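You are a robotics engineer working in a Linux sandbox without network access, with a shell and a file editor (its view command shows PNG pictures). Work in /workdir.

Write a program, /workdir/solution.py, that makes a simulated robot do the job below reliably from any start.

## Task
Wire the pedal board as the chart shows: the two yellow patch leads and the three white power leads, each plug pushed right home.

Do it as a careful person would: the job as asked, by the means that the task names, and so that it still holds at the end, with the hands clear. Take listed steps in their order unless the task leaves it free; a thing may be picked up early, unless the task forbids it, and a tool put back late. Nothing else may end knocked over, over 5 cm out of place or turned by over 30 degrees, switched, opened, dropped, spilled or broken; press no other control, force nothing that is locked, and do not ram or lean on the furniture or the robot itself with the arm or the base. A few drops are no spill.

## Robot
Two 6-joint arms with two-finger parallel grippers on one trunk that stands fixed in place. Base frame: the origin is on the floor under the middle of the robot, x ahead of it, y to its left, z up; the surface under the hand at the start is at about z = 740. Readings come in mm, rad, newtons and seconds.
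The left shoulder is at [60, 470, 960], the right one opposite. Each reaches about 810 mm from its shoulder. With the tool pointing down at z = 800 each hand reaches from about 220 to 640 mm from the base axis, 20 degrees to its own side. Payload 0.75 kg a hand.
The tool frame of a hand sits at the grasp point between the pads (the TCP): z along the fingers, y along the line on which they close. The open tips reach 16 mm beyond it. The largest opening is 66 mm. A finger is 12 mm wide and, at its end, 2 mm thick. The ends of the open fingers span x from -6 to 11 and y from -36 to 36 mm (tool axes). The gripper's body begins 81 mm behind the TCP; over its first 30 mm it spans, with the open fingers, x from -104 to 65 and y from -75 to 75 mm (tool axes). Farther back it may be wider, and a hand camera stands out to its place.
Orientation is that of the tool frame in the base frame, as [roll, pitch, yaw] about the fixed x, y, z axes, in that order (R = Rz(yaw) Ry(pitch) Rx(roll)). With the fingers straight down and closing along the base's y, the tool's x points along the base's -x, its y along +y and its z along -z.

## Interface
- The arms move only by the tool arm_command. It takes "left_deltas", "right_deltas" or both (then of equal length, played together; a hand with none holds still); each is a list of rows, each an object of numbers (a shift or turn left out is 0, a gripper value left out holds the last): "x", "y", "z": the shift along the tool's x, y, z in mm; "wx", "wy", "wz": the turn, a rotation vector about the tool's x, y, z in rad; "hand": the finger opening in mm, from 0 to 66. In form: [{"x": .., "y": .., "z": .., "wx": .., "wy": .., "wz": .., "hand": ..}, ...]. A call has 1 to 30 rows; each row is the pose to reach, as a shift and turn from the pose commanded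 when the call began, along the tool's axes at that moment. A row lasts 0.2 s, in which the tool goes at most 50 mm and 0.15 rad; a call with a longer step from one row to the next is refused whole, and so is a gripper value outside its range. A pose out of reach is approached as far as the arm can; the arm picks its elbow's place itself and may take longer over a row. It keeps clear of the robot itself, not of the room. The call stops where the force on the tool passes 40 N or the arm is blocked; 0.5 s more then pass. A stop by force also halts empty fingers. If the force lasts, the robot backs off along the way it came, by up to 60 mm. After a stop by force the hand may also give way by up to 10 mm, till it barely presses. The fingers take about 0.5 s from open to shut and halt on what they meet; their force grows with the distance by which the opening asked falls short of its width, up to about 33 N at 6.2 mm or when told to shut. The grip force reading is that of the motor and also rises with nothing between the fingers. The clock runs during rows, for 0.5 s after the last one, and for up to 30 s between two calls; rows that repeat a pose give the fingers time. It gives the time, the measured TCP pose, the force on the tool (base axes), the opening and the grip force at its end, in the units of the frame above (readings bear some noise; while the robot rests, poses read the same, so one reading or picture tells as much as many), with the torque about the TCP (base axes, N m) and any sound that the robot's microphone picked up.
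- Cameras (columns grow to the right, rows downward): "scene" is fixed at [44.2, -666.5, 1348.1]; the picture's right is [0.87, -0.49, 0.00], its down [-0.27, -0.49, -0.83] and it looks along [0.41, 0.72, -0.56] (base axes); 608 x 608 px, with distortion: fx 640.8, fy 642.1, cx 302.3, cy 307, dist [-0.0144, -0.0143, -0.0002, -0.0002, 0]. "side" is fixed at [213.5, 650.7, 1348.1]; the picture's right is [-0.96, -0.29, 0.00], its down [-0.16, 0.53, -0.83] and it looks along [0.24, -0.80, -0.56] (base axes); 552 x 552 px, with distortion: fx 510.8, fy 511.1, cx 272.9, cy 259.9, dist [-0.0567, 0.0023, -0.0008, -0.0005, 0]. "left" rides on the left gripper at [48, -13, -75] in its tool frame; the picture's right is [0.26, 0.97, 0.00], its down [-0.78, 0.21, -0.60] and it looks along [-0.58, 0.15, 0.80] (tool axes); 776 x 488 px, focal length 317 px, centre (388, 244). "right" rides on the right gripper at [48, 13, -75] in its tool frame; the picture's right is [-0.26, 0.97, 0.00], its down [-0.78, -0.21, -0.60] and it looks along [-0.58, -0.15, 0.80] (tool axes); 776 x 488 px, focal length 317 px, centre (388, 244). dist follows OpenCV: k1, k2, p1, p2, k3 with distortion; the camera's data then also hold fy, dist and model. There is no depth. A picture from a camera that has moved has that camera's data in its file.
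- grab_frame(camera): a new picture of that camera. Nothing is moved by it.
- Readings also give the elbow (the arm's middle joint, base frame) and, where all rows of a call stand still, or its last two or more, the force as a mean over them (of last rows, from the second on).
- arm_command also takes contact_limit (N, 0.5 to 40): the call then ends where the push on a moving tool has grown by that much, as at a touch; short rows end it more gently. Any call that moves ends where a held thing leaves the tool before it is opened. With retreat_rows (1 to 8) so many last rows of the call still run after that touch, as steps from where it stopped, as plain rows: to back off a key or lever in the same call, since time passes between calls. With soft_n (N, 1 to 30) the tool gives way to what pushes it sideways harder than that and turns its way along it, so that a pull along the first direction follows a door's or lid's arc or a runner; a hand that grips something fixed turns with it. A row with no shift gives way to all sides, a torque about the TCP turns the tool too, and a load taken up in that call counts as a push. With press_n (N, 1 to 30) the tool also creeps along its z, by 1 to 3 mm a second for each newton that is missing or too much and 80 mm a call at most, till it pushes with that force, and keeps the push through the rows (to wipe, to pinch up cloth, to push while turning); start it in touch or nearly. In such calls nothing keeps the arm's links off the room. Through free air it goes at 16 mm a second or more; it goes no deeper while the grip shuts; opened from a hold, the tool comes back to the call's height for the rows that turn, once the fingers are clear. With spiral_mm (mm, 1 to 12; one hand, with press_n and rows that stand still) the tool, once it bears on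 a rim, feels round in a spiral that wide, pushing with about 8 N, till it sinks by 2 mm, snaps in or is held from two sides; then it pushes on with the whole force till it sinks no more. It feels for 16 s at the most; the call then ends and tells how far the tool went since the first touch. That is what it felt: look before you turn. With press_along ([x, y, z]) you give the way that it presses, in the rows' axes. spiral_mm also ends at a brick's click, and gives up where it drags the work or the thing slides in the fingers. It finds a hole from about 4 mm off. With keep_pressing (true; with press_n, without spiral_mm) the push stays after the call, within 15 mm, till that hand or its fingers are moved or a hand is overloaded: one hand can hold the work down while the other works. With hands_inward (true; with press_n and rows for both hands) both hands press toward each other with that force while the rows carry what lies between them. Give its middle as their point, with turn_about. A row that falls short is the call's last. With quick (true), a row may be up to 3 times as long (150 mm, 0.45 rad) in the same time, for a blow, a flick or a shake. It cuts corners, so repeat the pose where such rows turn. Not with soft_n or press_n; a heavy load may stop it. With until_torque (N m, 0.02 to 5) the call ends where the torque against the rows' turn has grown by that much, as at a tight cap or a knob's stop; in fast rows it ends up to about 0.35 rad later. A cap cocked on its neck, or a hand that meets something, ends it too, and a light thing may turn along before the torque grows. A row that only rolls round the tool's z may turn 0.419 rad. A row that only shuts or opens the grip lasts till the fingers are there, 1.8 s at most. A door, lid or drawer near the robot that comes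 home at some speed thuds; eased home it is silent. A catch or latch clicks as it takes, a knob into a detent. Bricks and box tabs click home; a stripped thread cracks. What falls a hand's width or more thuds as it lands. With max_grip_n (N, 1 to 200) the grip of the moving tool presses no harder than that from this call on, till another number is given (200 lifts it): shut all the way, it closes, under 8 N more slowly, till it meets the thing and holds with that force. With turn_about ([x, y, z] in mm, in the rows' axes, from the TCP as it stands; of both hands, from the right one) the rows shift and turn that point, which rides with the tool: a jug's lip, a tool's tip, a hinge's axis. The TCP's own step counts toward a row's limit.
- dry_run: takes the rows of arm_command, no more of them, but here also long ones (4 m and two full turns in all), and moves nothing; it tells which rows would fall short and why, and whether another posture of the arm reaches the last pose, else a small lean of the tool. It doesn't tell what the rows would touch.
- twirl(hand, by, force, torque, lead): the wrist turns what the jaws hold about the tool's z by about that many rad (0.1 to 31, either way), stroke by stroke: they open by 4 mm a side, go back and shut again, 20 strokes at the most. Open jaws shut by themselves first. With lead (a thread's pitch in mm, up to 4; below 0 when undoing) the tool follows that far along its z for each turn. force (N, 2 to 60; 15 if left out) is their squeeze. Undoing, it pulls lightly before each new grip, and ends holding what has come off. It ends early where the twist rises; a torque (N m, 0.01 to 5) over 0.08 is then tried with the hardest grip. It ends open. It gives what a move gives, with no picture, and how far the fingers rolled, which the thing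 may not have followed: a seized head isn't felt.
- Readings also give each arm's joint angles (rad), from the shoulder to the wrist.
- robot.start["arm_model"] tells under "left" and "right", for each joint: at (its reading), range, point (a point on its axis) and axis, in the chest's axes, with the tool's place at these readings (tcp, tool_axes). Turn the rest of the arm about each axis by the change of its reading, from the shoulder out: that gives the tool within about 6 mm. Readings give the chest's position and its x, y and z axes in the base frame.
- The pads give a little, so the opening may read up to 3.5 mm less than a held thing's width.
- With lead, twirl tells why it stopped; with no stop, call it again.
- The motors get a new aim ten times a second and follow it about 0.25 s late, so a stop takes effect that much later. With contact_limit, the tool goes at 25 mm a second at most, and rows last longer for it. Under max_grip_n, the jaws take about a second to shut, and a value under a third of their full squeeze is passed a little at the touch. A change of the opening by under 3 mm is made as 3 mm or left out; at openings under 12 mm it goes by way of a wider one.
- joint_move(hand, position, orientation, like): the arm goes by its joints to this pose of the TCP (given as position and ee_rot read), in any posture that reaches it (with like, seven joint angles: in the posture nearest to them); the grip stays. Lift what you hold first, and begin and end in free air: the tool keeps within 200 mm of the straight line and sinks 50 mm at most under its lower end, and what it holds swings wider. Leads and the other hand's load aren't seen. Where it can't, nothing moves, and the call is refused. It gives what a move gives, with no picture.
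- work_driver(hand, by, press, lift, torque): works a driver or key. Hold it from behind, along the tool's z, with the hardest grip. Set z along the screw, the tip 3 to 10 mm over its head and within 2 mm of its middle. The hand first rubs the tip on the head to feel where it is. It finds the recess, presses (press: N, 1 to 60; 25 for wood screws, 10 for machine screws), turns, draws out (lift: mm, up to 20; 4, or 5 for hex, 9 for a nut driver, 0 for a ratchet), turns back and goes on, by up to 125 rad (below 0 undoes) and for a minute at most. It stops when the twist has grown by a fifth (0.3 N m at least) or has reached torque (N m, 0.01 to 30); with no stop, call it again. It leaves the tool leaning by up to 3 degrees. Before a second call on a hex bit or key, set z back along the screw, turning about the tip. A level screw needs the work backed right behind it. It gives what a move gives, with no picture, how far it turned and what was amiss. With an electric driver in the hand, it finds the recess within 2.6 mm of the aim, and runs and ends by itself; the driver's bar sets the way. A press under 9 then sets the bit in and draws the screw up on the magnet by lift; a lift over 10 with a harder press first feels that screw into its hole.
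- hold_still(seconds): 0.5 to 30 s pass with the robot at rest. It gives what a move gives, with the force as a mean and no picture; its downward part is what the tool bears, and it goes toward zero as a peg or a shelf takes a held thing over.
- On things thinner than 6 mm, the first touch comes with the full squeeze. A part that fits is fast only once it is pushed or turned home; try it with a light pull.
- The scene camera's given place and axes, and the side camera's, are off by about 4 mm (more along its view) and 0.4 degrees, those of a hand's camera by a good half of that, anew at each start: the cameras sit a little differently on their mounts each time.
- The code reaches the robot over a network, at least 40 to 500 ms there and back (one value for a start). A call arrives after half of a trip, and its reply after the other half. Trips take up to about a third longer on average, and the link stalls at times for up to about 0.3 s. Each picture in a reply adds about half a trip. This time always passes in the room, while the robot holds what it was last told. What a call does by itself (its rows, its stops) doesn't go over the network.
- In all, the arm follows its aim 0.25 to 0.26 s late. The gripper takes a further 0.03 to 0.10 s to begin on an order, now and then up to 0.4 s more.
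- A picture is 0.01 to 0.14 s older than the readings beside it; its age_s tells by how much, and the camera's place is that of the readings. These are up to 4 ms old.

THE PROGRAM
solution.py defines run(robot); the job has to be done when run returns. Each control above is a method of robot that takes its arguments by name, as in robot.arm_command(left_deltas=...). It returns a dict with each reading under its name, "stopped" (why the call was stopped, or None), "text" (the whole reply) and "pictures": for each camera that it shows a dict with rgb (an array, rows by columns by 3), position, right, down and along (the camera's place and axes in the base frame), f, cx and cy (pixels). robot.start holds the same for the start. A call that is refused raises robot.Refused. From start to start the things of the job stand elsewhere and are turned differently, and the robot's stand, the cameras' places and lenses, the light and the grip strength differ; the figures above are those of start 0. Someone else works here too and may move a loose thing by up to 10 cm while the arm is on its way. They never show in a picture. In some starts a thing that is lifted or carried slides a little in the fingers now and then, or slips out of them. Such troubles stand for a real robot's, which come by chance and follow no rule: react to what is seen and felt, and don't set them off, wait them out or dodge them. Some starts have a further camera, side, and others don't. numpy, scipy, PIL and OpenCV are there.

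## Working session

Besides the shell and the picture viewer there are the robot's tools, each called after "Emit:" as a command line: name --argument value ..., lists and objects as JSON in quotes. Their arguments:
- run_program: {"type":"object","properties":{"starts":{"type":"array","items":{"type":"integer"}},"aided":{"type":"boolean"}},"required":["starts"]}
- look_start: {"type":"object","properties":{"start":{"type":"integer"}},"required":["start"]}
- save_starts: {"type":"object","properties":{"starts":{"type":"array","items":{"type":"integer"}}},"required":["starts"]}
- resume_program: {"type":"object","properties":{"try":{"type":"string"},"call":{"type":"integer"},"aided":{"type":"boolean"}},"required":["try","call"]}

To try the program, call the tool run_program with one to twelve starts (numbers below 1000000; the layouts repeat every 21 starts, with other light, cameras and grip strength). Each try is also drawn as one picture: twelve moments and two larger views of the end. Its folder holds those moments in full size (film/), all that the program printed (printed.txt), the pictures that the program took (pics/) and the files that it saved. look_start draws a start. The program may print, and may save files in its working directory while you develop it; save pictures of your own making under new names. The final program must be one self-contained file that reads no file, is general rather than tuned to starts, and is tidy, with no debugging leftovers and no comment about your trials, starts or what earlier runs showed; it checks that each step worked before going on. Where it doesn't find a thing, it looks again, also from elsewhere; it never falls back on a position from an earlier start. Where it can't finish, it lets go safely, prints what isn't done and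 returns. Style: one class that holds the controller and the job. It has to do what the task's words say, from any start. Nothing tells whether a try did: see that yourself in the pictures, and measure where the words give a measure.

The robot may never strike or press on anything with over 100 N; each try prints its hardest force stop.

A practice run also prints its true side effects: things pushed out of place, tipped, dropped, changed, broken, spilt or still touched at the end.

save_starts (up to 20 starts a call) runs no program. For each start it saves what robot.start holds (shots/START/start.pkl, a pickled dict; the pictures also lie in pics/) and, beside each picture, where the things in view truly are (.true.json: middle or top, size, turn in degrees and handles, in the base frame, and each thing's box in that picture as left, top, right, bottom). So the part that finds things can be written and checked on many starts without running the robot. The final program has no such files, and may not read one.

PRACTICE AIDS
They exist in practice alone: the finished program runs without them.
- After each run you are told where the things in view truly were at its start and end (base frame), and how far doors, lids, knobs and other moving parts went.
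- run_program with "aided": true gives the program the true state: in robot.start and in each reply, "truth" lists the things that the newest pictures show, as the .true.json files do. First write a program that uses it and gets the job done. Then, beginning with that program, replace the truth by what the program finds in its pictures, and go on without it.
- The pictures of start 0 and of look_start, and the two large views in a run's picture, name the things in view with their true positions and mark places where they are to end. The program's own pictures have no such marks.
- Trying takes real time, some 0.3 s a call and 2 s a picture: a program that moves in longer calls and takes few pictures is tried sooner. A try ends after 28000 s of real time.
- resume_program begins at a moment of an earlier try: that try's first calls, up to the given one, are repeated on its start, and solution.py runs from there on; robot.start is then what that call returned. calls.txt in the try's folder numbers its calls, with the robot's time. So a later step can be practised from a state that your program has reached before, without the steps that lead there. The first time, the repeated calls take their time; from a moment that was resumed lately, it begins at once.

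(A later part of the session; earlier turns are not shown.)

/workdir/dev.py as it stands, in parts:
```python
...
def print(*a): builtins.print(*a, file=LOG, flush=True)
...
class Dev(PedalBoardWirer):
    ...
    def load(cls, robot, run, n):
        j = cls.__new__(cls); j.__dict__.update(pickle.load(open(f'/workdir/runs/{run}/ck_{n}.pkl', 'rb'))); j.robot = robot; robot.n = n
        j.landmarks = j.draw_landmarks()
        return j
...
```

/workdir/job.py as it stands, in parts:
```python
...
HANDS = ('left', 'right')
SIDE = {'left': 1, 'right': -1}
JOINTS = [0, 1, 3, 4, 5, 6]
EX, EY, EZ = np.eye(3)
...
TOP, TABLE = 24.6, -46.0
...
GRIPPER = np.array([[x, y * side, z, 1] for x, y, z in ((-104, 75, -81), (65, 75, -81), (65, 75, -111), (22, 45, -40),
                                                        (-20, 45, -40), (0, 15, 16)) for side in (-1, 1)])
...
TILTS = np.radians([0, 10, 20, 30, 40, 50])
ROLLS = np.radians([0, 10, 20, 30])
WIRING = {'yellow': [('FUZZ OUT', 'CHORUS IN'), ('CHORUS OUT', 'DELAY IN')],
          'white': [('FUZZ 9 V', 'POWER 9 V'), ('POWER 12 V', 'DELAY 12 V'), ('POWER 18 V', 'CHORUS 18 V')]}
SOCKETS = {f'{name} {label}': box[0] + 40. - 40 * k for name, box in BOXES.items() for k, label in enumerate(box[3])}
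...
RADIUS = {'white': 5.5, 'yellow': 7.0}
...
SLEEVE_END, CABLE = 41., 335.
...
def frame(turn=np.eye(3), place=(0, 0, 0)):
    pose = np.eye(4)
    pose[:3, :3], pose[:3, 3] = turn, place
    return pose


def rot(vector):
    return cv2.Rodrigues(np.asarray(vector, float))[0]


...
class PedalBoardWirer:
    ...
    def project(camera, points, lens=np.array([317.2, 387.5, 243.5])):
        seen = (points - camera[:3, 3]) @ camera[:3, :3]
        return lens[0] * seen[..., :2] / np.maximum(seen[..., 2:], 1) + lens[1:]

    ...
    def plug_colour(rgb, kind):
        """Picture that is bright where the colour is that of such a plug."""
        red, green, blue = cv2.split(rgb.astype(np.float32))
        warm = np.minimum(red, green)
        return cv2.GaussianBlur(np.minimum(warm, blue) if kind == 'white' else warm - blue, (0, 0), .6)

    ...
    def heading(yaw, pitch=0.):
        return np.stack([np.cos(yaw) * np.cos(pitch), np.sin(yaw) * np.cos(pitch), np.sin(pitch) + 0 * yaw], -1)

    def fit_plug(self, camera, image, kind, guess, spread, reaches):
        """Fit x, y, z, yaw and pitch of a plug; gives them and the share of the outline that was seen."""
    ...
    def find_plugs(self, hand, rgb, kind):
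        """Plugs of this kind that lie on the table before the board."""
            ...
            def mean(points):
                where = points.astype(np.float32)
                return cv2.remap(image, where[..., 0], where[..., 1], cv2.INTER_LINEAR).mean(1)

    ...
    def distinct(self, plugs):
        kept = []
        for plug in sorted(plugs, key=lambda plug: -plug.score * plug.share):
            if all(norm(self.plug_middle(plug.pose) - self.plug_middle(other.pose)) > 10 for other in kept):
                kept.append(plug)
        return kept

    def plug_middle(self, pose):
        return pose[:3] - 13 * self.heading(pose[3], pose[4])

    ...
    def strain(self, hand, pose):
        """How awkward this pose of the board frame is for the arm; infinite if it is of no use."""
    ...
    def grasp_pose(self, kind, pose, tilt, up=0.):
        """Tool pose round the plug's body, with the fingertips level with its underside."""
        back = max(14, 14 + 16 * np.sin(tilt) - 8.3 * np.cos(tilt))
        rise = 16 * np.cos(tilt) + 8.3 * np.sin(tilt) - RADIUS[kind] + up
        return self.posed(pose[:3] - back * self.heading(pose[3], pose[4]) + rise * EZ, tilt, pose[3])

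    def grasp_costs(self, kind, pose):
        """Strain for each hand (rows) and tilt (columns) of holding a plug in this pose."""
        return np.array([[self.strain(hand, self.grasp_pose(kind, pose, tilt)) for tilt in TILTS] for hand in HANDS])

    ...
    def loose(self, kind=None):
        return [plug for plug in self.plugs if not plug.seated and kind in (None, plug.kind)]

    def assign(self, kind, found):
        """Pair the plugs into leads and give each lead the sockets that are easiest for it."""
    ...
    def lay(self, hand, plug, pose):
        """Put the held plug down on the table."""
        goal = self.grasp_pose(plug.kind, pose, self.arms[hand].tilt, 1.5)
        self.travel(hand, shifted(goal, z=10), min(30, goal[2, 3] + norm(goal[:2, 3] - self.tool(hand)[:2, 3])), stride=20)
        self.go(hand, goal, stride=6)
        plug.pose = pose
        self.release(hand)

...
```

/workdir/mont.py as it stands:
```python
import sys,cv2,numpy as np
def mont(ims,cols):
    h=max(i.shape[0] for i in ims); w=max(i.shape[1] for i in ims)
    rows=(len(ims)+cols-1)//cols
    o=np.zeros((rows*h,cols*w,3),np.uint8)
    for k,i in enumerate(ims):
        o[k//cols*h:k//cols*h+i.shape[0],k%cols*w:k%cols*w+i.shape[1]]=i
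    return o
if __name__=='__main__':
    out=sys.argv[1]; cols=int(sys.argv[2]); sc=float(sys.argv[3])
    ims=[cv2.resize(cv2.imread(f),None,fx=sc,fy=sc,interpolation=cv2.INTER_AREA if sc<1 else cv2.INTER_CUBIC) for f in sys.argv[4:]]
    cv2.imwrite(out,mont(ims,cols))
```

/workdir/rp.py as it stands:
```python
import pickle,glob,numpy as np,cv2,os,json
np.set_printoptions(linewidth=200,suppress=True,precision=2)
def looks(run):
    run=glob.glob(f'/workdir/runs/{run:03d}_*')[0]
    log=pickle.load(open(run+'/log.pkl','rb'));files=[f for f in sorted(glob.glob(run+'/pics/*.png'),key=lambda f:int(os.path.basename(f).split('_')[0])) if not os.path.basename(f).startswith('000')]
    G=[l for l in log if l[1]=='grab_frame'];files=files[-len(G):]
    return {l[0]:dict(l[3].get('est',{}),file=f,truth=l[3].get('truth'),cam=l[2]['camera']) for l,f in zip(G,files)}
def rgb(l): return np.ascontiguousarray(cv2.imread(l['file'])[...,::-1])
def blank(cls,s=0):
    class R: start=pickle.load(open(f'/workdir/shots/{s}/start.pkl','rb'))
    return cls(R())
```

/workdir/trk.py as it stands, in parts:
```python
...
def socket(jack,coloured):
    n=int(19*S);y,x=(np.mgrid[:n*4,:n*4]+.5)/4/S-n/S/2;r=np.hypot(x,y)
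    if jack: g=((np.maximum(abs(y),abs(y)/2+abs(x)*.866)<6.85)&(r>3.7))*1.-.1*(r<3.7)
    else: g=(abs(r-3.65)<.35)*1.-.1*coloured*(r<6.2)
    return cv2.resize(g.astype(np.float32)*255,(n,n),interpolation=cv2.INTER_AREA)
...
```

```bash
cd /workdir; cat > ed.py <<'E'
class Ed:
    def __init__(s,f='job.py'): s.f=f; s.s=open(f).read()
    def rep(s,a,b):
        assert s.s.count(a)==1,(s.s.count(a),a)
        s.s=s.s.replace(a,b)
    def between(s,a,b,new):
        assert s.s.count(a)==1,(s.s.count(a),a)
        i=s.s.index(a); j=s.s.index(b,i+1) if b else len(s.s); s.s=s.s[:i]+new+s.s[j:]
    def save(s): open(s.f,'w').write(s.s)
E
python3 - <<'E'
from ed import Ed
e=Ed()
e.rep("or corners[:6, 2].min() < TABLE + 8:","or corners[:6, 2].min() < TABLE + 5:")
e.between("    def socket_costs(self, kind, socket):","    def loose(",'''    def seat_costs(self, hand, kind, socket, tilt):
        """Strain for each roll about the plug's axis of pushing it into this socket."""
        grasp = self.grasp_pose(kind, np.zeros(5), tilt)
        poses = [frame(rot(-SIDE[hand] * roll * EX), SOCKETS[socket] * EY) @ grasp for roll in ROLLS]
        low = [max(0, -(GRIPPER[:6] @ pose[2]).min()) for pose in poses]
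        return np.array([2 * self.strain(hand, pose) for pose in poses]) + ROLLS + np.array(low) / 30

    def socket_costs(self, kind, socket):
        costs = [[self.seat_costs(hand, kind, socket, tilt).min() for tilt in TILTS] for hand in HANDS]
        return costs + np.array([np.inf, 2, .6, .1, 0, .2])

''')
e.rep('''            return min(ways) / 50 + max(ways) / 200 + sum(
                min((grasps[id(plug)] + sockets[name]).min(), sockets[name].min() + 3) for plug, name in zip(lead, pair))
''','''            return min(ways) / 50 + max(ways) / 200 + sum(
                min((grasps[id(plug)] + sockets[name]).min(), sockets[name].min() + RELAY, 10)
                for plug, name in zip(lead, pair))
''')
e.rep("SLEEVE_END, CABLE = 41., 335.\n","SLEEVE_END, CABLE = 41., 335.\nRELAY = 4.\n")
e.between("    def next_plug(self):","    # ---------------------------------------------------------------- moving about",'''    def course(self, first, last):
        """Likely course in plan of a lead whose plugs have these poses."""
        ways = self.heading(np.array([first[3], last[3]]))[:, :2]
        rears = np.array([first[:2], last[:2]]) - SLEEVE_END * ways
        pulls = rears - .62 * np.sqrt(max(CABLE ** 2 - norm(rears[0] - rears[1]) ** 2, 100)) * ways
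        t = np.linspace(0, 1, 40)[:, None]
        cable = (1 - t) ** 3 * rears[0] + 3 * t * (1 - t) * ((1 - t) * pulls[0] + t * pulls[1]) + t ** 3 * rears[1]
        return np.r_[np.linspace(first[:2], rears[0], 5), cable, np.linspace(rears[1], last[:2], 5)]

    def crowding(self, points, pose):
        """From 0 to 1, how much these points of a lead are in the way of grasping a plug."""
        return max(0, 1 - norm(points - self.plug_middle(pose)[:2], axis=1).min() / 45) ** 2

    @staticmethod
    def home(plug):
        return np.array([0, SOCKETS[plug.socket], 0, 0, 0])

    def next_plug(self):
        """First plug of the order in which the cables come to hang over the fewest loose plugs."""
        fewest = min(plug.setbacks // 3 for plug in self.loose())
        plugs = [plug for plug in self.loose() if plug.setbacks // 3 == fewest]
        cover, partners = np.zeros((len(plugs), 2, len(plugs))), []
        for i, plug in enumerate(plugs):
            partners.append(next((k for k, other in enumerate(plugs) if other is plug.partner), None))
            for both, end in enumerate((plug.partner.pose, self.home(plug.partner))):
                points = self.course(self.home(plug), end)
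                cover[i, both] = [self.crowding(points, other.pose) * (other is not plug) for other in plugs]
            if partners[i] is not None:
                side = np.sign(SOCKETS[plug.socket] - SOCKETS[plug.partner.socket])
                cover[i, 0, partners[i]] = .05 + max(0, 1 - side * (SOCKETS[plug.socket] - plug.partner.pose[1]) / 90) ** 2

        @lru_cache(None)
        def best(left):
            options = []
            for i in left:
                rest = tuple(k for k in left if k != i)
                waiting = sum(partners[k] not in rest for k in rest)
                options.append((cover[i, int(partners[i] not in left), list(rest)].sum() + .03 * waiting + best(rest)[0], i))
            return min(options, default=(0, None))

        return plugs[best(tuple(range(len(plugs))))[1]]

    def staging(self, plug, grasps, sockets):
        """Where to lay a plug that no arm can take to its socket at once; gives that pose and the costs."""
        points = np.vstack([self.course(other.pose, other.partner.pose) for other in self.plugs
                            if other is not plug and other.partner is not plug])
        spots = []
        for x in (-70, -100, -130, -160):
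            for y in np.arange(-260, 261, 15.):
                span = y - plug.partner.pose[1]
                pose = np.array([x, y, TABLE + RADIUS[plug.kind], np.radians(np.clip(.28 * span, -60, 60)), 0])
                cost = (abs(y - plug.pose[1]) + abs(y - SOCKETS[plug.socket]) - x / 2) / 200
                spots.append((cost + 6 * self.crowding(points, pose) + max(0, abs(span) - 220) / 20, pose))
        best = np.inf, None, None
        for cost, pose in sorted(spots, key=lambda spot: spot[0]):
            if cost < best[0]:
                there = self.grasp_costs(plug.kind, pose)
                carry = grasps + there + [.2, .1, 0, 0, 0, .2]
                best = min(best, (cost + carry.min() + (there + sockets).min(), pose, carry), key=lambda b: b[0])
        return best[1:]

''')
e.save()
E
cat > a10.py <<'E'
from rp import *
from job import *
import time
L=pickle.load(open('tmp/lay.pkl','rb'))
for s in range(21):
    j=blank(PedalBoardWirer);B,P=L[s];R=rot(EZ*np.radians(B[2]))[:2,:2]
    j.state[:4]=[B[0]-530,B[1]-40,0,np.radians(B[2])]
    F=[]
    for k,c,y in P:
        k='white' if k[0]=='w' else 'yellow';yaw=np.radians(y-B[2]);m=(np.array(c[:2])-B[:2])@R
        F.append(SimpleNamespace(kind=k,pose=np.r_[m+(12.5+1 if k=='white' else 13)*j.heading(yaw)[:2],TABLE+RADIUS[k],yaw,0]))
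    t=time.time()
    for k in WIRING: j.assign(k,[p for p in F if p.kind==k])
    out=[]
    while j.loose():
        p=j.next_plug();g,c=j.grasp_costs(p.kind,p.pose),j.socket_costs(p.kind,p.socket);T=g+c
        h,k=np.unravel_index(T.argmin(),T.shape);r=j.seat_costs(HANDS[h],p.kind,p.socket,TILTS[k]).argmin()
        cov=max([j.crowding(j.course(o.pose,o.partner.pose),p.pose) for o in j.plugs if o.seated and o is not p.partner]+[0])
        txt=f'{p.kind[0]}{p.pose[1]:.0f}>{SOCKETS[p.socket]:.0f}'
        if T.min()>c.min()+RELAY:
            sp,_=j.staging(p,g,c);txt+=f'RELAY({T.min():.1f}){None if sp is None else sp[:2]}'
        else: txt+=f'{"LR"[h]}{k}{r}'+(f'/{T.min():.1f}' if T.min()>1 else '')
        out.append(txt+(f'!{cov:.1f}' if cov>.1 else ''));p.seated=True;p.pose=j.home(p)
    print(s,f'{time.time()-t:.1f}s',*out)
E
python3 a10.py
```

```text
0 0.6s y-125>-155R40 y-80>-105R40 w5>-65R40 w52>25R40 y96>-25R40 y144>155L40 w189>105L40 w237>195L40 w-208>65R41 w-256>-195R30
1 0.5s y-120>-155R30 y-73>-105R40 w-34>-65R40 w14>25L40 y60>-25L41 y102>155L50 w164>105L40!0.2 w209>195L40 w-214>65R40 w-260>-195R50
2 0.5s y-149>-155R40 y-101>-105R40 w-34>-65R40 w14>25L40 y89>-25L41 y137>155L40 w200>105L40 w248>195L40 w-246>65R42 w-294>-195R40
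3 0.5s y-137>-155R40 y-95>-105R40 w-30>-65R40 w18>25L40 y114>-25R40 y159>155L40 w210>105L40 w254>195L40 w-188>65R31 w-234>-195R10/2.1
4 0.5s y-136>-155L40 y-98>-105L40 w-18>-65L40 w31>25L40 y68>-25L40 y115>155L20/1.0 w174>105L10/2.4 w217>195L10/2.2 w-197>65RELAY(inf)[ -70. -200.] w-242>-195R40
5 0.6s y-142>-155R40 y-95>-105R40 w-3>25L40 w-52>-65L40 y54>-25L40 y99>155L40 w171>105L10/2.0 w213>195L10/2.1 w-202>65RELAY(inf)[-160.  -65.] w-248>-195R40
6 0.5s y-112>-155R20 y-73>-105R20 w-30>-65R40 w15>25R40 y83>-25R40 y130>155L40 w134>195L30!0.4 w90>105L30 w-187>65R40 w-223>-195R40
7 0.6s y-151>-155R40 y-104>-105R40 w186>195L20 w138>105L50 w-48>-65L40 w-1>25L40 y92>155L50 y43>-25L40 w-216>65RELAY(inf)[-160.  -65.] w-254>-195R20
8 0.5s y-129>-155R40 y-82>-105R40 w-12>-65R40 w31>25L40 y84>-25R40 y132>155L40 w230>105L40 w278>195L40 w-184>65R23/1.7 w-225>-195R20/1.2
9 0.6s w164>105L40 w211>195L33/1.1 y62>155L20 y14>-25L40 w-40>25L40!0.4 w-88>-65L40 y-161>-105L40 y-205>-155R40 w-280>65RELAY(inf)[-160. -185.] w-328>-195R40
10 0.8s y-108>-105L40 y-154>-155R40 w-34>-65L40 w7>25L40 w-204>65RELAY(inf)[-160. -185.] w-254>-195R40 y85>-25L40 y125>155L50 w165>105L40!0.6 w213>195L40
11 0.6s w-208>-195R40 w-159>65L40 y-102>-155R40!0.3 y-58>-105L40 w5>-65L20 w50>25L20 y103>-25L40 y138>155L50 w189>105L40 w237>195L20/1.1
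12 0.5s y-125>-105R40 y-167>-155R40 w-6>25L40 w-49>-65R40 y80>-25R40 y126>155L40 w242>105L40 w286>195L40 w-221>65R42 w-269>-195R40
13 0.5s w24>25L50 w-177>65L40 y-128>-155R40 y-85>-105L41 w-20>-65L40 w-221>-195R40 y97>-25L40 y143>155L30 w243>105L40 w290>195L40
14 0.6s y-114>-105L40 y-161>-155R40 w-47>-65L40 w1>25L40 y40>-25L20/1.2 y82>155L20/1.3 w158>105L10/2.1 w204>195L10/2.1 w-242>65RELAY(inf)[-160.  -65.] w-284>-195R30
15 0.5s y-117>-155R40 y-69>-105R40 w-27>-65R40 w21>25R40 y98>-25R40 y145>155L40 w179>105L40 w221>195L20 w-190>65R40 w-238>-195R40
16 0.5s y21>-25L40 w-24>25L30!0.7 y68>155L20 w-72>-65L40 y-113>-105L40 y-161>-155L40 w193>105L10/2.0 w241>195L20/1.4 w-220>65L30 w-266>-195R40
17 0.5s w-39>25L40 w-85>-65R40 y73>-25L41 y119>155L40 y-129>-105R40 w-168>65R42 y-169>-155R40!0.1 w-214>-195R40 w221>105L40 w269>195L20
18 0.5s w-214>-195R40 w-170>65L40 y-59>-155R40 y-11>-105L40 w-43>-65L40 w5>25L40!0.3 w153>195L10/2.1 y75>-25L20 y117>155L20 w108>105L30
19 0.7s y-152>-155R40 y-106>-105R40 w162>105L40 y83>155L50!0.2 w210>195L40 w-47>-65R40 y37>-25L40 w1>25L40!0.1 w-204>65RELAY(inf)[-160.  -65.] w-252>-195R40
20 0.6s y-75>-105R40 w-26>-65R40 w21>25L40 y81>-25R40 y124>155L40 w-167>65R40 y-123>-155R40!0.2 w-215>-195R40 w187>105L40 w233>195L40
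```

```bash
cd /workdir; sed -n '368,373p' runs/019_start0/calls.txt | cut -c1-400; python3 -c "
from rp import *
from job import *
log=pickle.load(open('runs/019_start0/log.pkl','rb'))
np.set_printoptions(precision=3)
for l in log:
    if 367<=l[0]<=374 and l[1]=='arm_command':
        r=l[3];print(l[0],np.array(r['right_joint angles'])[JOINTS],r['right_contact_force'],r['right_moment'])
d=pickle.load(open('runs/019_start0/ck_413.pkl','rb'))
for h in HANDS: print(d['arms'][h].lag*1000)
d=pickle.load(open('runs/019_start0/ck_356.pkl','rb'))
for h in HANDS: print(d['arms'][h].lag*1000)
"
```

```text
368 643.4 s grab_frame
369 645.0 s arm_command
370 646.1 s arm_command
371 647.1 s arm_command
372 648.2 s arm_command
373 649.7 s arm_command
367 [ 1.091  1.168  0.709 -0.717  1.337  1.714] [-1.7, -2.9, 1.8] [-0.09, 0.08, -0.07]
369 [ 1.091  1.197  0.693 -0.717  1.33   1.733] [-4.0, -7.0, 2.0] [-0.12, -0.07, -0.09]
370 [ 1.091  1.204  0.691 -0.717  1.314  1.737] [-1.6, -3.4, 1.7] [-0.01, 0.0, -0.06]
371 [ 1.091  1.204  0.691 -0.717  1.314  1.737] [-0.8, -1.1, 0.7] [-0.07, 0.04, -0.08]
372 [ 1.091  1.206  0.693 -0.721  1.314  1.744] [0.1, 1.1, 0.6] [-0.04, 0.07, -0.08]
373 [ 1.091  1.206  0.693 -0.721  1.311  1.747] [1.4, 3.4, 1.3] [-0.12, 0.01, -0.07]
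374 [ 0.901  0.682  1.529 -0.895  0.691  1.517] [2.6, 4.6, -1.9] [-0.13, 0.0, -0.09]
[[  3.242 -16.475   9.783 -12.266 -12.779   3.133]
 [  6.688   1.197  13.195  -7.349  -3.402  15.521]]
[[ -6.366  -5.034  -7.081  -9.384  -7.77   -0.856]
 [ -3.089   8.612   4.663 -10.072  -4.815   2.233]]
[[  2.852 -18.568  12.983 -14.594 -12.779   4.617]
 [  6.001   2.98   14.486  -8.399  -7.995  18.721]]
[[ -3.626  -1.834 -15.99   -4.363  -0.683  -8.436]
 [ -4.225  16.009  -7.378  -4.138   6.444  -1.144]]
```

```bash
cd /workdir; python3 -c "
from rp import *
np.set_printoptions(precision=3)
for s in range(0,26,3):
    r=pickle.load(open(f'shots/{s}/start.pkl','rb'))
    print(s,r['left_position'],r['left_ee_rot'],r['right_position'],r['right_ee_rot'],r['chest position'],r['chest axes'][0])
print(r['text'][:1500])
"
```

```text
0 [327.9, 130.1, 1047.4] [3.131, -0.012, 3.138] [326.2, -134.6, 1049.8] [-3.131, -0.011, -3.135] [-0.0, 0.0, 959.9] [1.0, 0.0004, 0.0]
3 [341.0, 89.8, 1001.3] [3.128, -0.011, 3.14] [348.7, -229.1, 1047.2] [-3.131, -0.012, -3.134] [0.2, -0.1, 959.9] [1.0, 0.0004, 0.0]
6 [339.9, 93.6, 978.2] [3.129, -0.009, 3.138] [308.1, -173.5, 1058.9] [-3.129, -0.009, -3.138] [-0.1, -0.0, 959.9] [1.0, 0.0, 0.0]
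9 [377.6, 381.0, 1037.2] [3.136, -0.014, 3.14] [287.5, 11.3, 977.0] [-3.126, -0.007, -3.138] [0.0, 0.1, 960.0] [1.0, 0.0, 0.0]
12 [338.8, 98.0, 1010.9] [3.128, -0.009, 3.136] [313.8, -161.9, 1046.8] [-3.131, -0.01, -3.138] [0.1, 0.0, 959.8] [1.0, 0.0, 0.0]
15 [343.1, 79.0, 977.9] [3.128, -0.009, 3.138] [313.9, -162.5, 1051.2] [-3.133, -0.009, -3.138] [0.1, 0.2, 960.1] [1.0, 0.0, 0.0]
18 [410.7, 427.0, 1018.3] [3.138, -0.014, -3.141] [350.4, -36.5, 1023.5] [-3.127, -0.011, -3.136] [0.0, -0.1, 960.0] [1.0, 0.0, 0.0]
21 [337.7, 100.4, 1020.8] [3.129, -0.012, 3.138] [303.2, -181.8, 1073.6] [-3.129, -0.009, -3.138] [0.1, 0.1, 960.0] [1.0, 0.0, 0.0]
24 [341.9, 87.1, 978.2] [3.128, -0.009, 3.138] [378.0, -175.0, 1002.5] [-3.129, -0.012, -3.136] [-0.0, 0.0, 960.0] [1.0, 0.0, 0.0]
t: 0.0
left_position: [341.9, 87.1, 978.2]
left_ee_rot: [3.128, -0.009, 3.138]
left_contact_force: [-0.2, 0.5, 0.3]
left_moment: [0.01, -0.03, -0.03]
left_grip_width: 66.1
left_grasp_force: 0.1
left_joint angles: [0.937, 0.433, 0.0, 1.236, 0.0, 1.491, 0.932]
left_elbow: [166.9, 325.0, 1206.9]
right_position: [378.0, -175.0, 1002.5]
right_ee_rot: [-3.129, -0.012, -3.136]
right_contact_force: [-0.1, -0.1, 1.1]
right_moment: [-0.03, -0.03, -0.02]
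right_grip_width: 66.1
right_grasp_force: 0.1
right_joint angles: [0.747, 0.276, 0.0, 1.396, 0.0, 1.489, 0.742]
right_elbow: [162.1, -375.9, 1232.1]
chest position: [-0.0, 0.0, 960.0]
chest axes: [[1.0, 0.0, 0.0], [0.0, 1.0, 0.0], [0.0, 0.0, 1.0]]
```

```bash
cd /workdir; cat > t2.py <<'E'
from rp import *
from job import *
from mont import *
j=blank(PedalBoardWirer)
L=looks(19)
ims=[]
for n,l in L.items():
    if 'camera' not in l or l['tool'][2,3]<120: continue
    I=rgb(l);out=[]
    for kind,names in (('yellow',{48:'CHORUS OUT',88:'DELAY IN',126:'FUZZ OUT',186:'CHORUS IN'}),('white',{263:'FUZZ 9 V',295:'DELAY 12 V',411:'CHORUS 18 V',496:'POWER 9 V'})):
        im=j.plug_colour(I,kind)
        for t,name in names.items():
            if t>n: continue
            p,sh=j.fit_plug(l['camera'],im,kind,np.array([0,SOCKETS[name],0,0,0.]),[3,.5,.3,.02,.02],(6,4,2))
            if sh>.55: out.append(f'{kind[0]}{SOCKETS[name]:.0f}:{p[0]:.1f}/{sh:.2f}')
    print(n,l['hand'][0],l['tool'][:3,3].round(),*out)
E
python3 t2.py
```

```text
3 l [-106.  199.  145.]
5 l [-111.   69.  140.]
8 r [-110.  -70.  140.]
10 r [-110. -199.  139.]
12 l [-124.  147.  141.]
15 r [-119. -119.  138.]
53 l [-123.  144.  140.]
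56 r [-119. -121.  140.] y-105:1.1/1.00
93 l [-120.   97.  138.]
130 l [-120.   98.  139.] y155:0.9/1.00
145 r [-151.  -22.  140.] y-105:1.0/1.00 y-155:0.9/0.73
190 r [-140. -253.  141.]
192 l [-103.  240.  140.]
208 r [-140. -256.  139.]
210 l [-106.  239.  140.]
213 r [-81.  -9. 140.] y-105:0.5/0.61 y155:0.9/1.00 y-25:-1.2/0.98
216 l [-107.  240.  138.]
218 r [-141. -256.  141.]
221 r [-83. -10. 140.] y-105:0.8/0.61 y155:-2.3/0.82 y-25:-1.2/0.98
224 l [-108.  239.  138.]
226 r [-138. -256.  139.]
229 r [-81. -10. 137.] y-105:0.5/0.57 y155:0.6/0.89 y-25:-1.2/0.98
231 r [-138. -255.  139.]
233 l [-107.  238.  138.]
236 r [-81. -12. 139.] y-105:0.7/0.64 y155:0.8/0.89 y-25:-1.1/1.00
267 l [-106.  239.  139.] w195:0.6/0.98
270 r [-173.  -30.  139.] y-105:1.1/1.00 y-155:0.6/1.00 y-25:-1.3/1.00
299 l [-106.  237.  138.] w195:0.6/0.98
302 r [-165.  -40.  138.] y-105:0.8/1.00 y-155:0.6/1.00 y-25:-1.1/1.00
304 r [-110. -202.  138.] y-155:0.6/1.00 w-195:0.8/1.00
306 l [-107.  239.  139.] w195:0.6/1.00
309 r [-163.  -40.  140.] y-105:0.9/1.00 y-155:0.4/1.00 y-25:-1.4/0.98
311 r [-109. -201.  139.] y-155:0.6/1.00 w-195:0.7/0.98
313 l [-107.  238.  141.] w195:0.6/0.95
316 r [-164.  -42.  139.] y-105:0.7/1.00 y-155:0.7/1.00 y-25:-1.3/1.00
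318 r [-109. -199.  142.] y-155:0.7/1.00 w-195:0.8/1.00
320 r [ -98. -206.  141.] y-155:0.7/1.00 y-25:-0.8/0.61 w-195:0.7/1.00
322 r [-162.  -41.  139.] y-105:0.9/1.00 y-155:0.6/1.00 y-25:-1.3/0.95
324 l [-69. 267. 139.] y155:0.9/0.64
326 r [ -98. -209.  139.] y-155:0.7/1.00 y-25:-0.8/0.61 w-195:0.8/0.98
328 r [-162.  -40.  138.] y-105:0.9/1.00 y-155:0.5/1.00 y-25:-1.3/1.00
330 l [-68. 268. 138.] y155:1.0/0.66
332 r [-100. -205.  140.] y-155:0.8/1.00 w-195:0.8/0.98
334 r [-163.  -44.  142.] y-105:0.8/1.00 y-155:0.5/1.00 y-25:-1.2/1.00
336 l [-69. 269. 137.] y155:1.2/0.61
338 r [-102. -208.  141.] y-155:0.7/1.00 w-195:0.8/1.00
340 r [-165.  -40.  138.] y-105:0.8/1.00 y-155:0.5/1.00 y-25:-1.3/1.00
342 l [-70. 270. 140.] y155:0.9/0.64
359 r [-101. -207.  141.] y-155:0.7/1.00 w-195:0.8/0.98
361 l [-108.  239.  135.] w195:-2.5/0.98
363 r [-110.  -69.  140.] y-105:0.8/1.00 y-155:0.4/1.00 y155:0.8/0.64 y-25:-1.2/0.95
415 r [-100. -207.  136.] y-155:0.6/1.00 w-195:0.8/1.00
417 r [-122. -119.  141.] y-105:0.9/1.00 y-155:0.6/1.00 w-195:0.6/0.98 w-65:0.8/0.98
419 l [-75. 271. 137.]
421 l [-111.  244.  137.] w195:-2.7/0.98
423 r [-100. -208.  139.] y-155:0.8/1.00 y-25:-0.7/0.57 w-195:0.8/1.00
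425 r [ -72. -134.  140.] y-105:1.0/1.00 y-155:0.7/1.00 y-25:-0.6/0.61 w-195:0.6/0.95
427 r [-110.  -69.  141.] y-105:0.9/1.00 y-155:0.7/1.00 y155:0.4/0.68 y-25:-1.2/1.00 w-65:0.7/0.98
429 r [-199. -159.  142.] y-105:0.9/1.00 y-155:0.8/1.00 w-195:0.7/1.00 w-65:1.0/1.00
442 l [-113.  246.  137.] w195:-2.6/0.98
444 r [-101. -210.  138.] y-155:0.7/1.00 w-195:0.7/0.98
461 l [-112.  248.  138.] w195:-2.6/0.98
463 r [-102. -208.  138.] y-155:0.8/1.00 w-195:0.7/1.00
466 r [-80. -10. 135.] y155:0.7/0.80 y-25:-1.1/1.00 w195:-2.6/0.98 w-65:0.2/1.00
468 r [-201.    1.  137.] y-105:0.4/0.98 y-155:0.6/0.86 y-25:-1.0/1.00 w-65:0.3/1.00
471 l [-110.   70.  139.] y-155:1.1/0.64 y155:0.6/1.00
500 r [-102. -207.  140.] y-155:0.8/1.00 w-195:0.7/0.95
502 l [-110.  244.  137.] w195:-2.8/1.00
```

```bash
cd /workdir; cat > t3.py <<'E'
from rp import *
from job import *
from mont import *
j=blank(PedalBoardWirer)
L=looks(19)
ims=[];seen=set()
for n,l in L.items():
    if 'camera' not in l or l['tool'][2,3]<120: continue
    I=rgb(l);out=[];j.camera=lambda h:l['camera']
    for kind in ('white',):
        im=j.plug_colour(I,kind)
        for p in j.distinct(j.find_plugs('left',I,kind)):
            ax=j.heading(p.pose[3]);sd=np.cross(EZ,ax)
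            def val(a,b,w=1.5):
                P=p.pose[:3]+np.array([ax*s+sd*t for s in np.linspace(a,b,6) for t in (-w,0,w)])
                uv=j.project(l['camera'],P).astype(np.float32)
                v=cv2.remap(im,uv[None,:,0],uv[None,:,1],cv2.INTER_LINEAR,borderValue=np.nan)[0]
                return v.mean()
            b=val(-22,-5)
            key=(round(p.pose[0]/5),round(p.pose[1]/5),round(l['tool'][0,3]/20),round(l['tool'][1,3]/20))
            if key in seen: continue
            seen.add(key)
            out.append(f'[{p.pose[0]:.0f} {p.pose[1]:.0f} {np.degrees(p.pose[3]):.0f}] {p.share:.2f} b{b:.0f} s{val(-33,-40)/b:.2f} f{val(6,13)/b:.2f} |')
    if out: print(n,*out)
E
python3 t3.py
```

```text
3 [-55 190 2] 0.98 b251 s0.85 f0.35 | [-57 53 351] 0.95 b248 s0.92 f0.37 | [-56 238 2] 0.95 b251 s0.87 f0.38 | [-64 5 351] 0.93 b246 s0.93 f0.42 |
5 [-57 53 352] 1.00 b246 s0.91 f0.31 | [-64 5 352] 0.98 b248 s0.87 f0.36 | [-55 189 2] 0.98 b252 s0.94 f0.37 | [-57 238 3] 0.98 b250 s0.94 f0.42 |
8 [-64 5 352] 0.91 b254 s0.94 f0.41 | [-57 53 353] 0.89 b253 s0.93 f0.38 | [-92 -207 7] 0.89 b242 s0.92 f0.44 | [-86 -254 6] 0.89 b246 s0.93 f0.48 |
10 [-92 -208 6] 0.89 b239 s0.87 f0.41 | [-64 5 353] 0.84 b226 s0.96 f0.40 | [-86 -255 6] 0.89 b229 s0.86 f0.44 |
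12 [-56 53 352] 0.95 b252 s0.94 f0.19 | [-63 5 352] 0.98 b252 s0.92 f0.39 | [-55 190 2] 0.95 b249 s0.94 f0.36 | [-56 238 3] 0.95 b254 s0.94 f0.41 |
15 [-64 5 353] 0.91 b248 s0.94 f0.38 | [-57 53 353] 0.91 b240 s0.93 f0.36 | [-92 -207 6] 0.93 b240 s0.80 f0.43 | [-86 -255 6] 0.86 b240 s0.87 f0.46 |
93 [-63 5 352] 0.95 b252 s0.92 f0.36 | [-57 237 2] 0.98 b253 s0.94 f0.15 | [-55 190 3] 1.00 b253 s0.92 f0.38 | [-57 53 352] 0.98 b247 s0.92 f0.34 |
130 [-56 238 2] 1.00 b253 s0.96 f0.15 |
145 [-64 5 352] 0.98 b240 s0.91 f0.36 | [-55 190 3] 0.95 b226 s0.91 f0.37 | [-57 239 3] 0.93 b223 s0.95 f0.41 | [-92 -207 6] 0.98 b233 s0.94 f0.45 | [-87 -255 5] 0.98 b232 s0.92 f0.49 |
190 [-92 -208 7] 0.95 b252 s0.91 f0.39 | [-87 -255 6] 0.95 b251 s0.91 f0.42 | [-64 5 352] 0.89 b196 snan f0.42 |
192 [-55 190 2] 0.93 b254 s0.90 f0.37 | [-57 53 351] 0.93 b252 s0.92 f0.42 | [-57 238 2] 0.95 b254 s0.89 f0.40 | [-91 9 171] 0.82 b250 s0.40 fnan |
210 [-44 50 318] 0.95 b254 s0.92 f0.36 |
213 [-44 50 319] 0.82 b254 s0.93 f0.39 | [-82 188 182] 0.80 b246 s0.38 fnan | [-124 -30 230] 0.89 b232 s0.83 f0.39 | [-92 -207 6] 0.93 b238 s0.93 f0.47 | [-87 -255 6] 0.80 b240 s0.93 f0.51 |
229 [-93 -207 6] 0.80 b213 s0.93 f0.46 |
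236 [-44 50 319] 0.93 b248 s0.88 f0.35 | [-82 188 182] 0.84 b232 s0.38 fnan | [-124 -30 231] 0.86 b213 s0.88 f0.39 | [-87 -255 5] 0.89 b225 s0.90 f0.49 | [-92 -207 6] 0.82 b219 s0.96 f0.45 |
270 [-92 -207 5] 0.98 b244 s0.93 f0.17 | [-114 -41 237] 0.93 b237 s0.99 f0.39 | [-87 -255 5] 0.98 b243 s0.93 f0.33 | [-56 238 3] 0.93 b240 s0.93 f0.42 | [-55 190 3] 0.80 b236 s0.96 f0.16 |
302 [-114 -41 238] 0.98 b219 s0.95 f0.39 | [-55 190 2] 0.89 b216 s0.97 f0.31 |
304 [-113 -37 251] 0.82 b239 s0.97 f0.48 | [-45 -207 326] 0.82 b237 s0.94 f0.40 |
311 [-112 -37 251] 0.84 b242 s0.97 f0.44 | [-45 -207 326] 0.82 b239 s0.96 f0.37 |
318 [-113 -38 252] 0.80 b235 s1.00 f0.43 |
324 [-57 238 2] 0.89 b226 s0.96 f0.44 | [-55 190 2] 0.84 b232 s0.94 f0.40 |
342 [-57 237 2] 0.86 b223 s0.93 f0.45 |
359 [-73 -119 247] 0.91 b253 s0.71 f0.46 |
361 [-57 243 33] 0.95 b253 s0.93 f0.42 |
363 [-45 -207 326] 1.00 b237 s0.90 f0.34 | [-69 16 334] 0.84 b251 s0.92 f0.38 | [-73 -119 248] 0.89 b187 s1.08 f0.59 |
417 [-45 -207 326] 0.82 b221 s0.94 f0.67 | [-75 -111 244] 0.80 b187 s1.15 f0.63 |
419 [-61 244 67] 0.84 b238 s0.92 f0.47 |
421 [-61 245 67] 0.86 b252 s0.94 f0.43 |
425 [-45 -207 326] 0.86 b212 s0.88 f0.44 |
429 [-45 -207 326] 0.86 b234 s0.94 f0.36 | [-76 -112 245] 0.80 b190 s1.21 f0.58 |
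444 [-98 -103 238] 0.82 b171 s1.24 f0.48 |
461 [-63 240 70] 0.98 b254 s0.95 f0.48 |
466 [-45 -207 325] 0.95 b228 s0.83 f0.41 |
471 [-64 240 70] 0.91 b254 s0.95 f0.54 | [-103 -17 310] 0.91 b244 s0.83 f0.41 |
```

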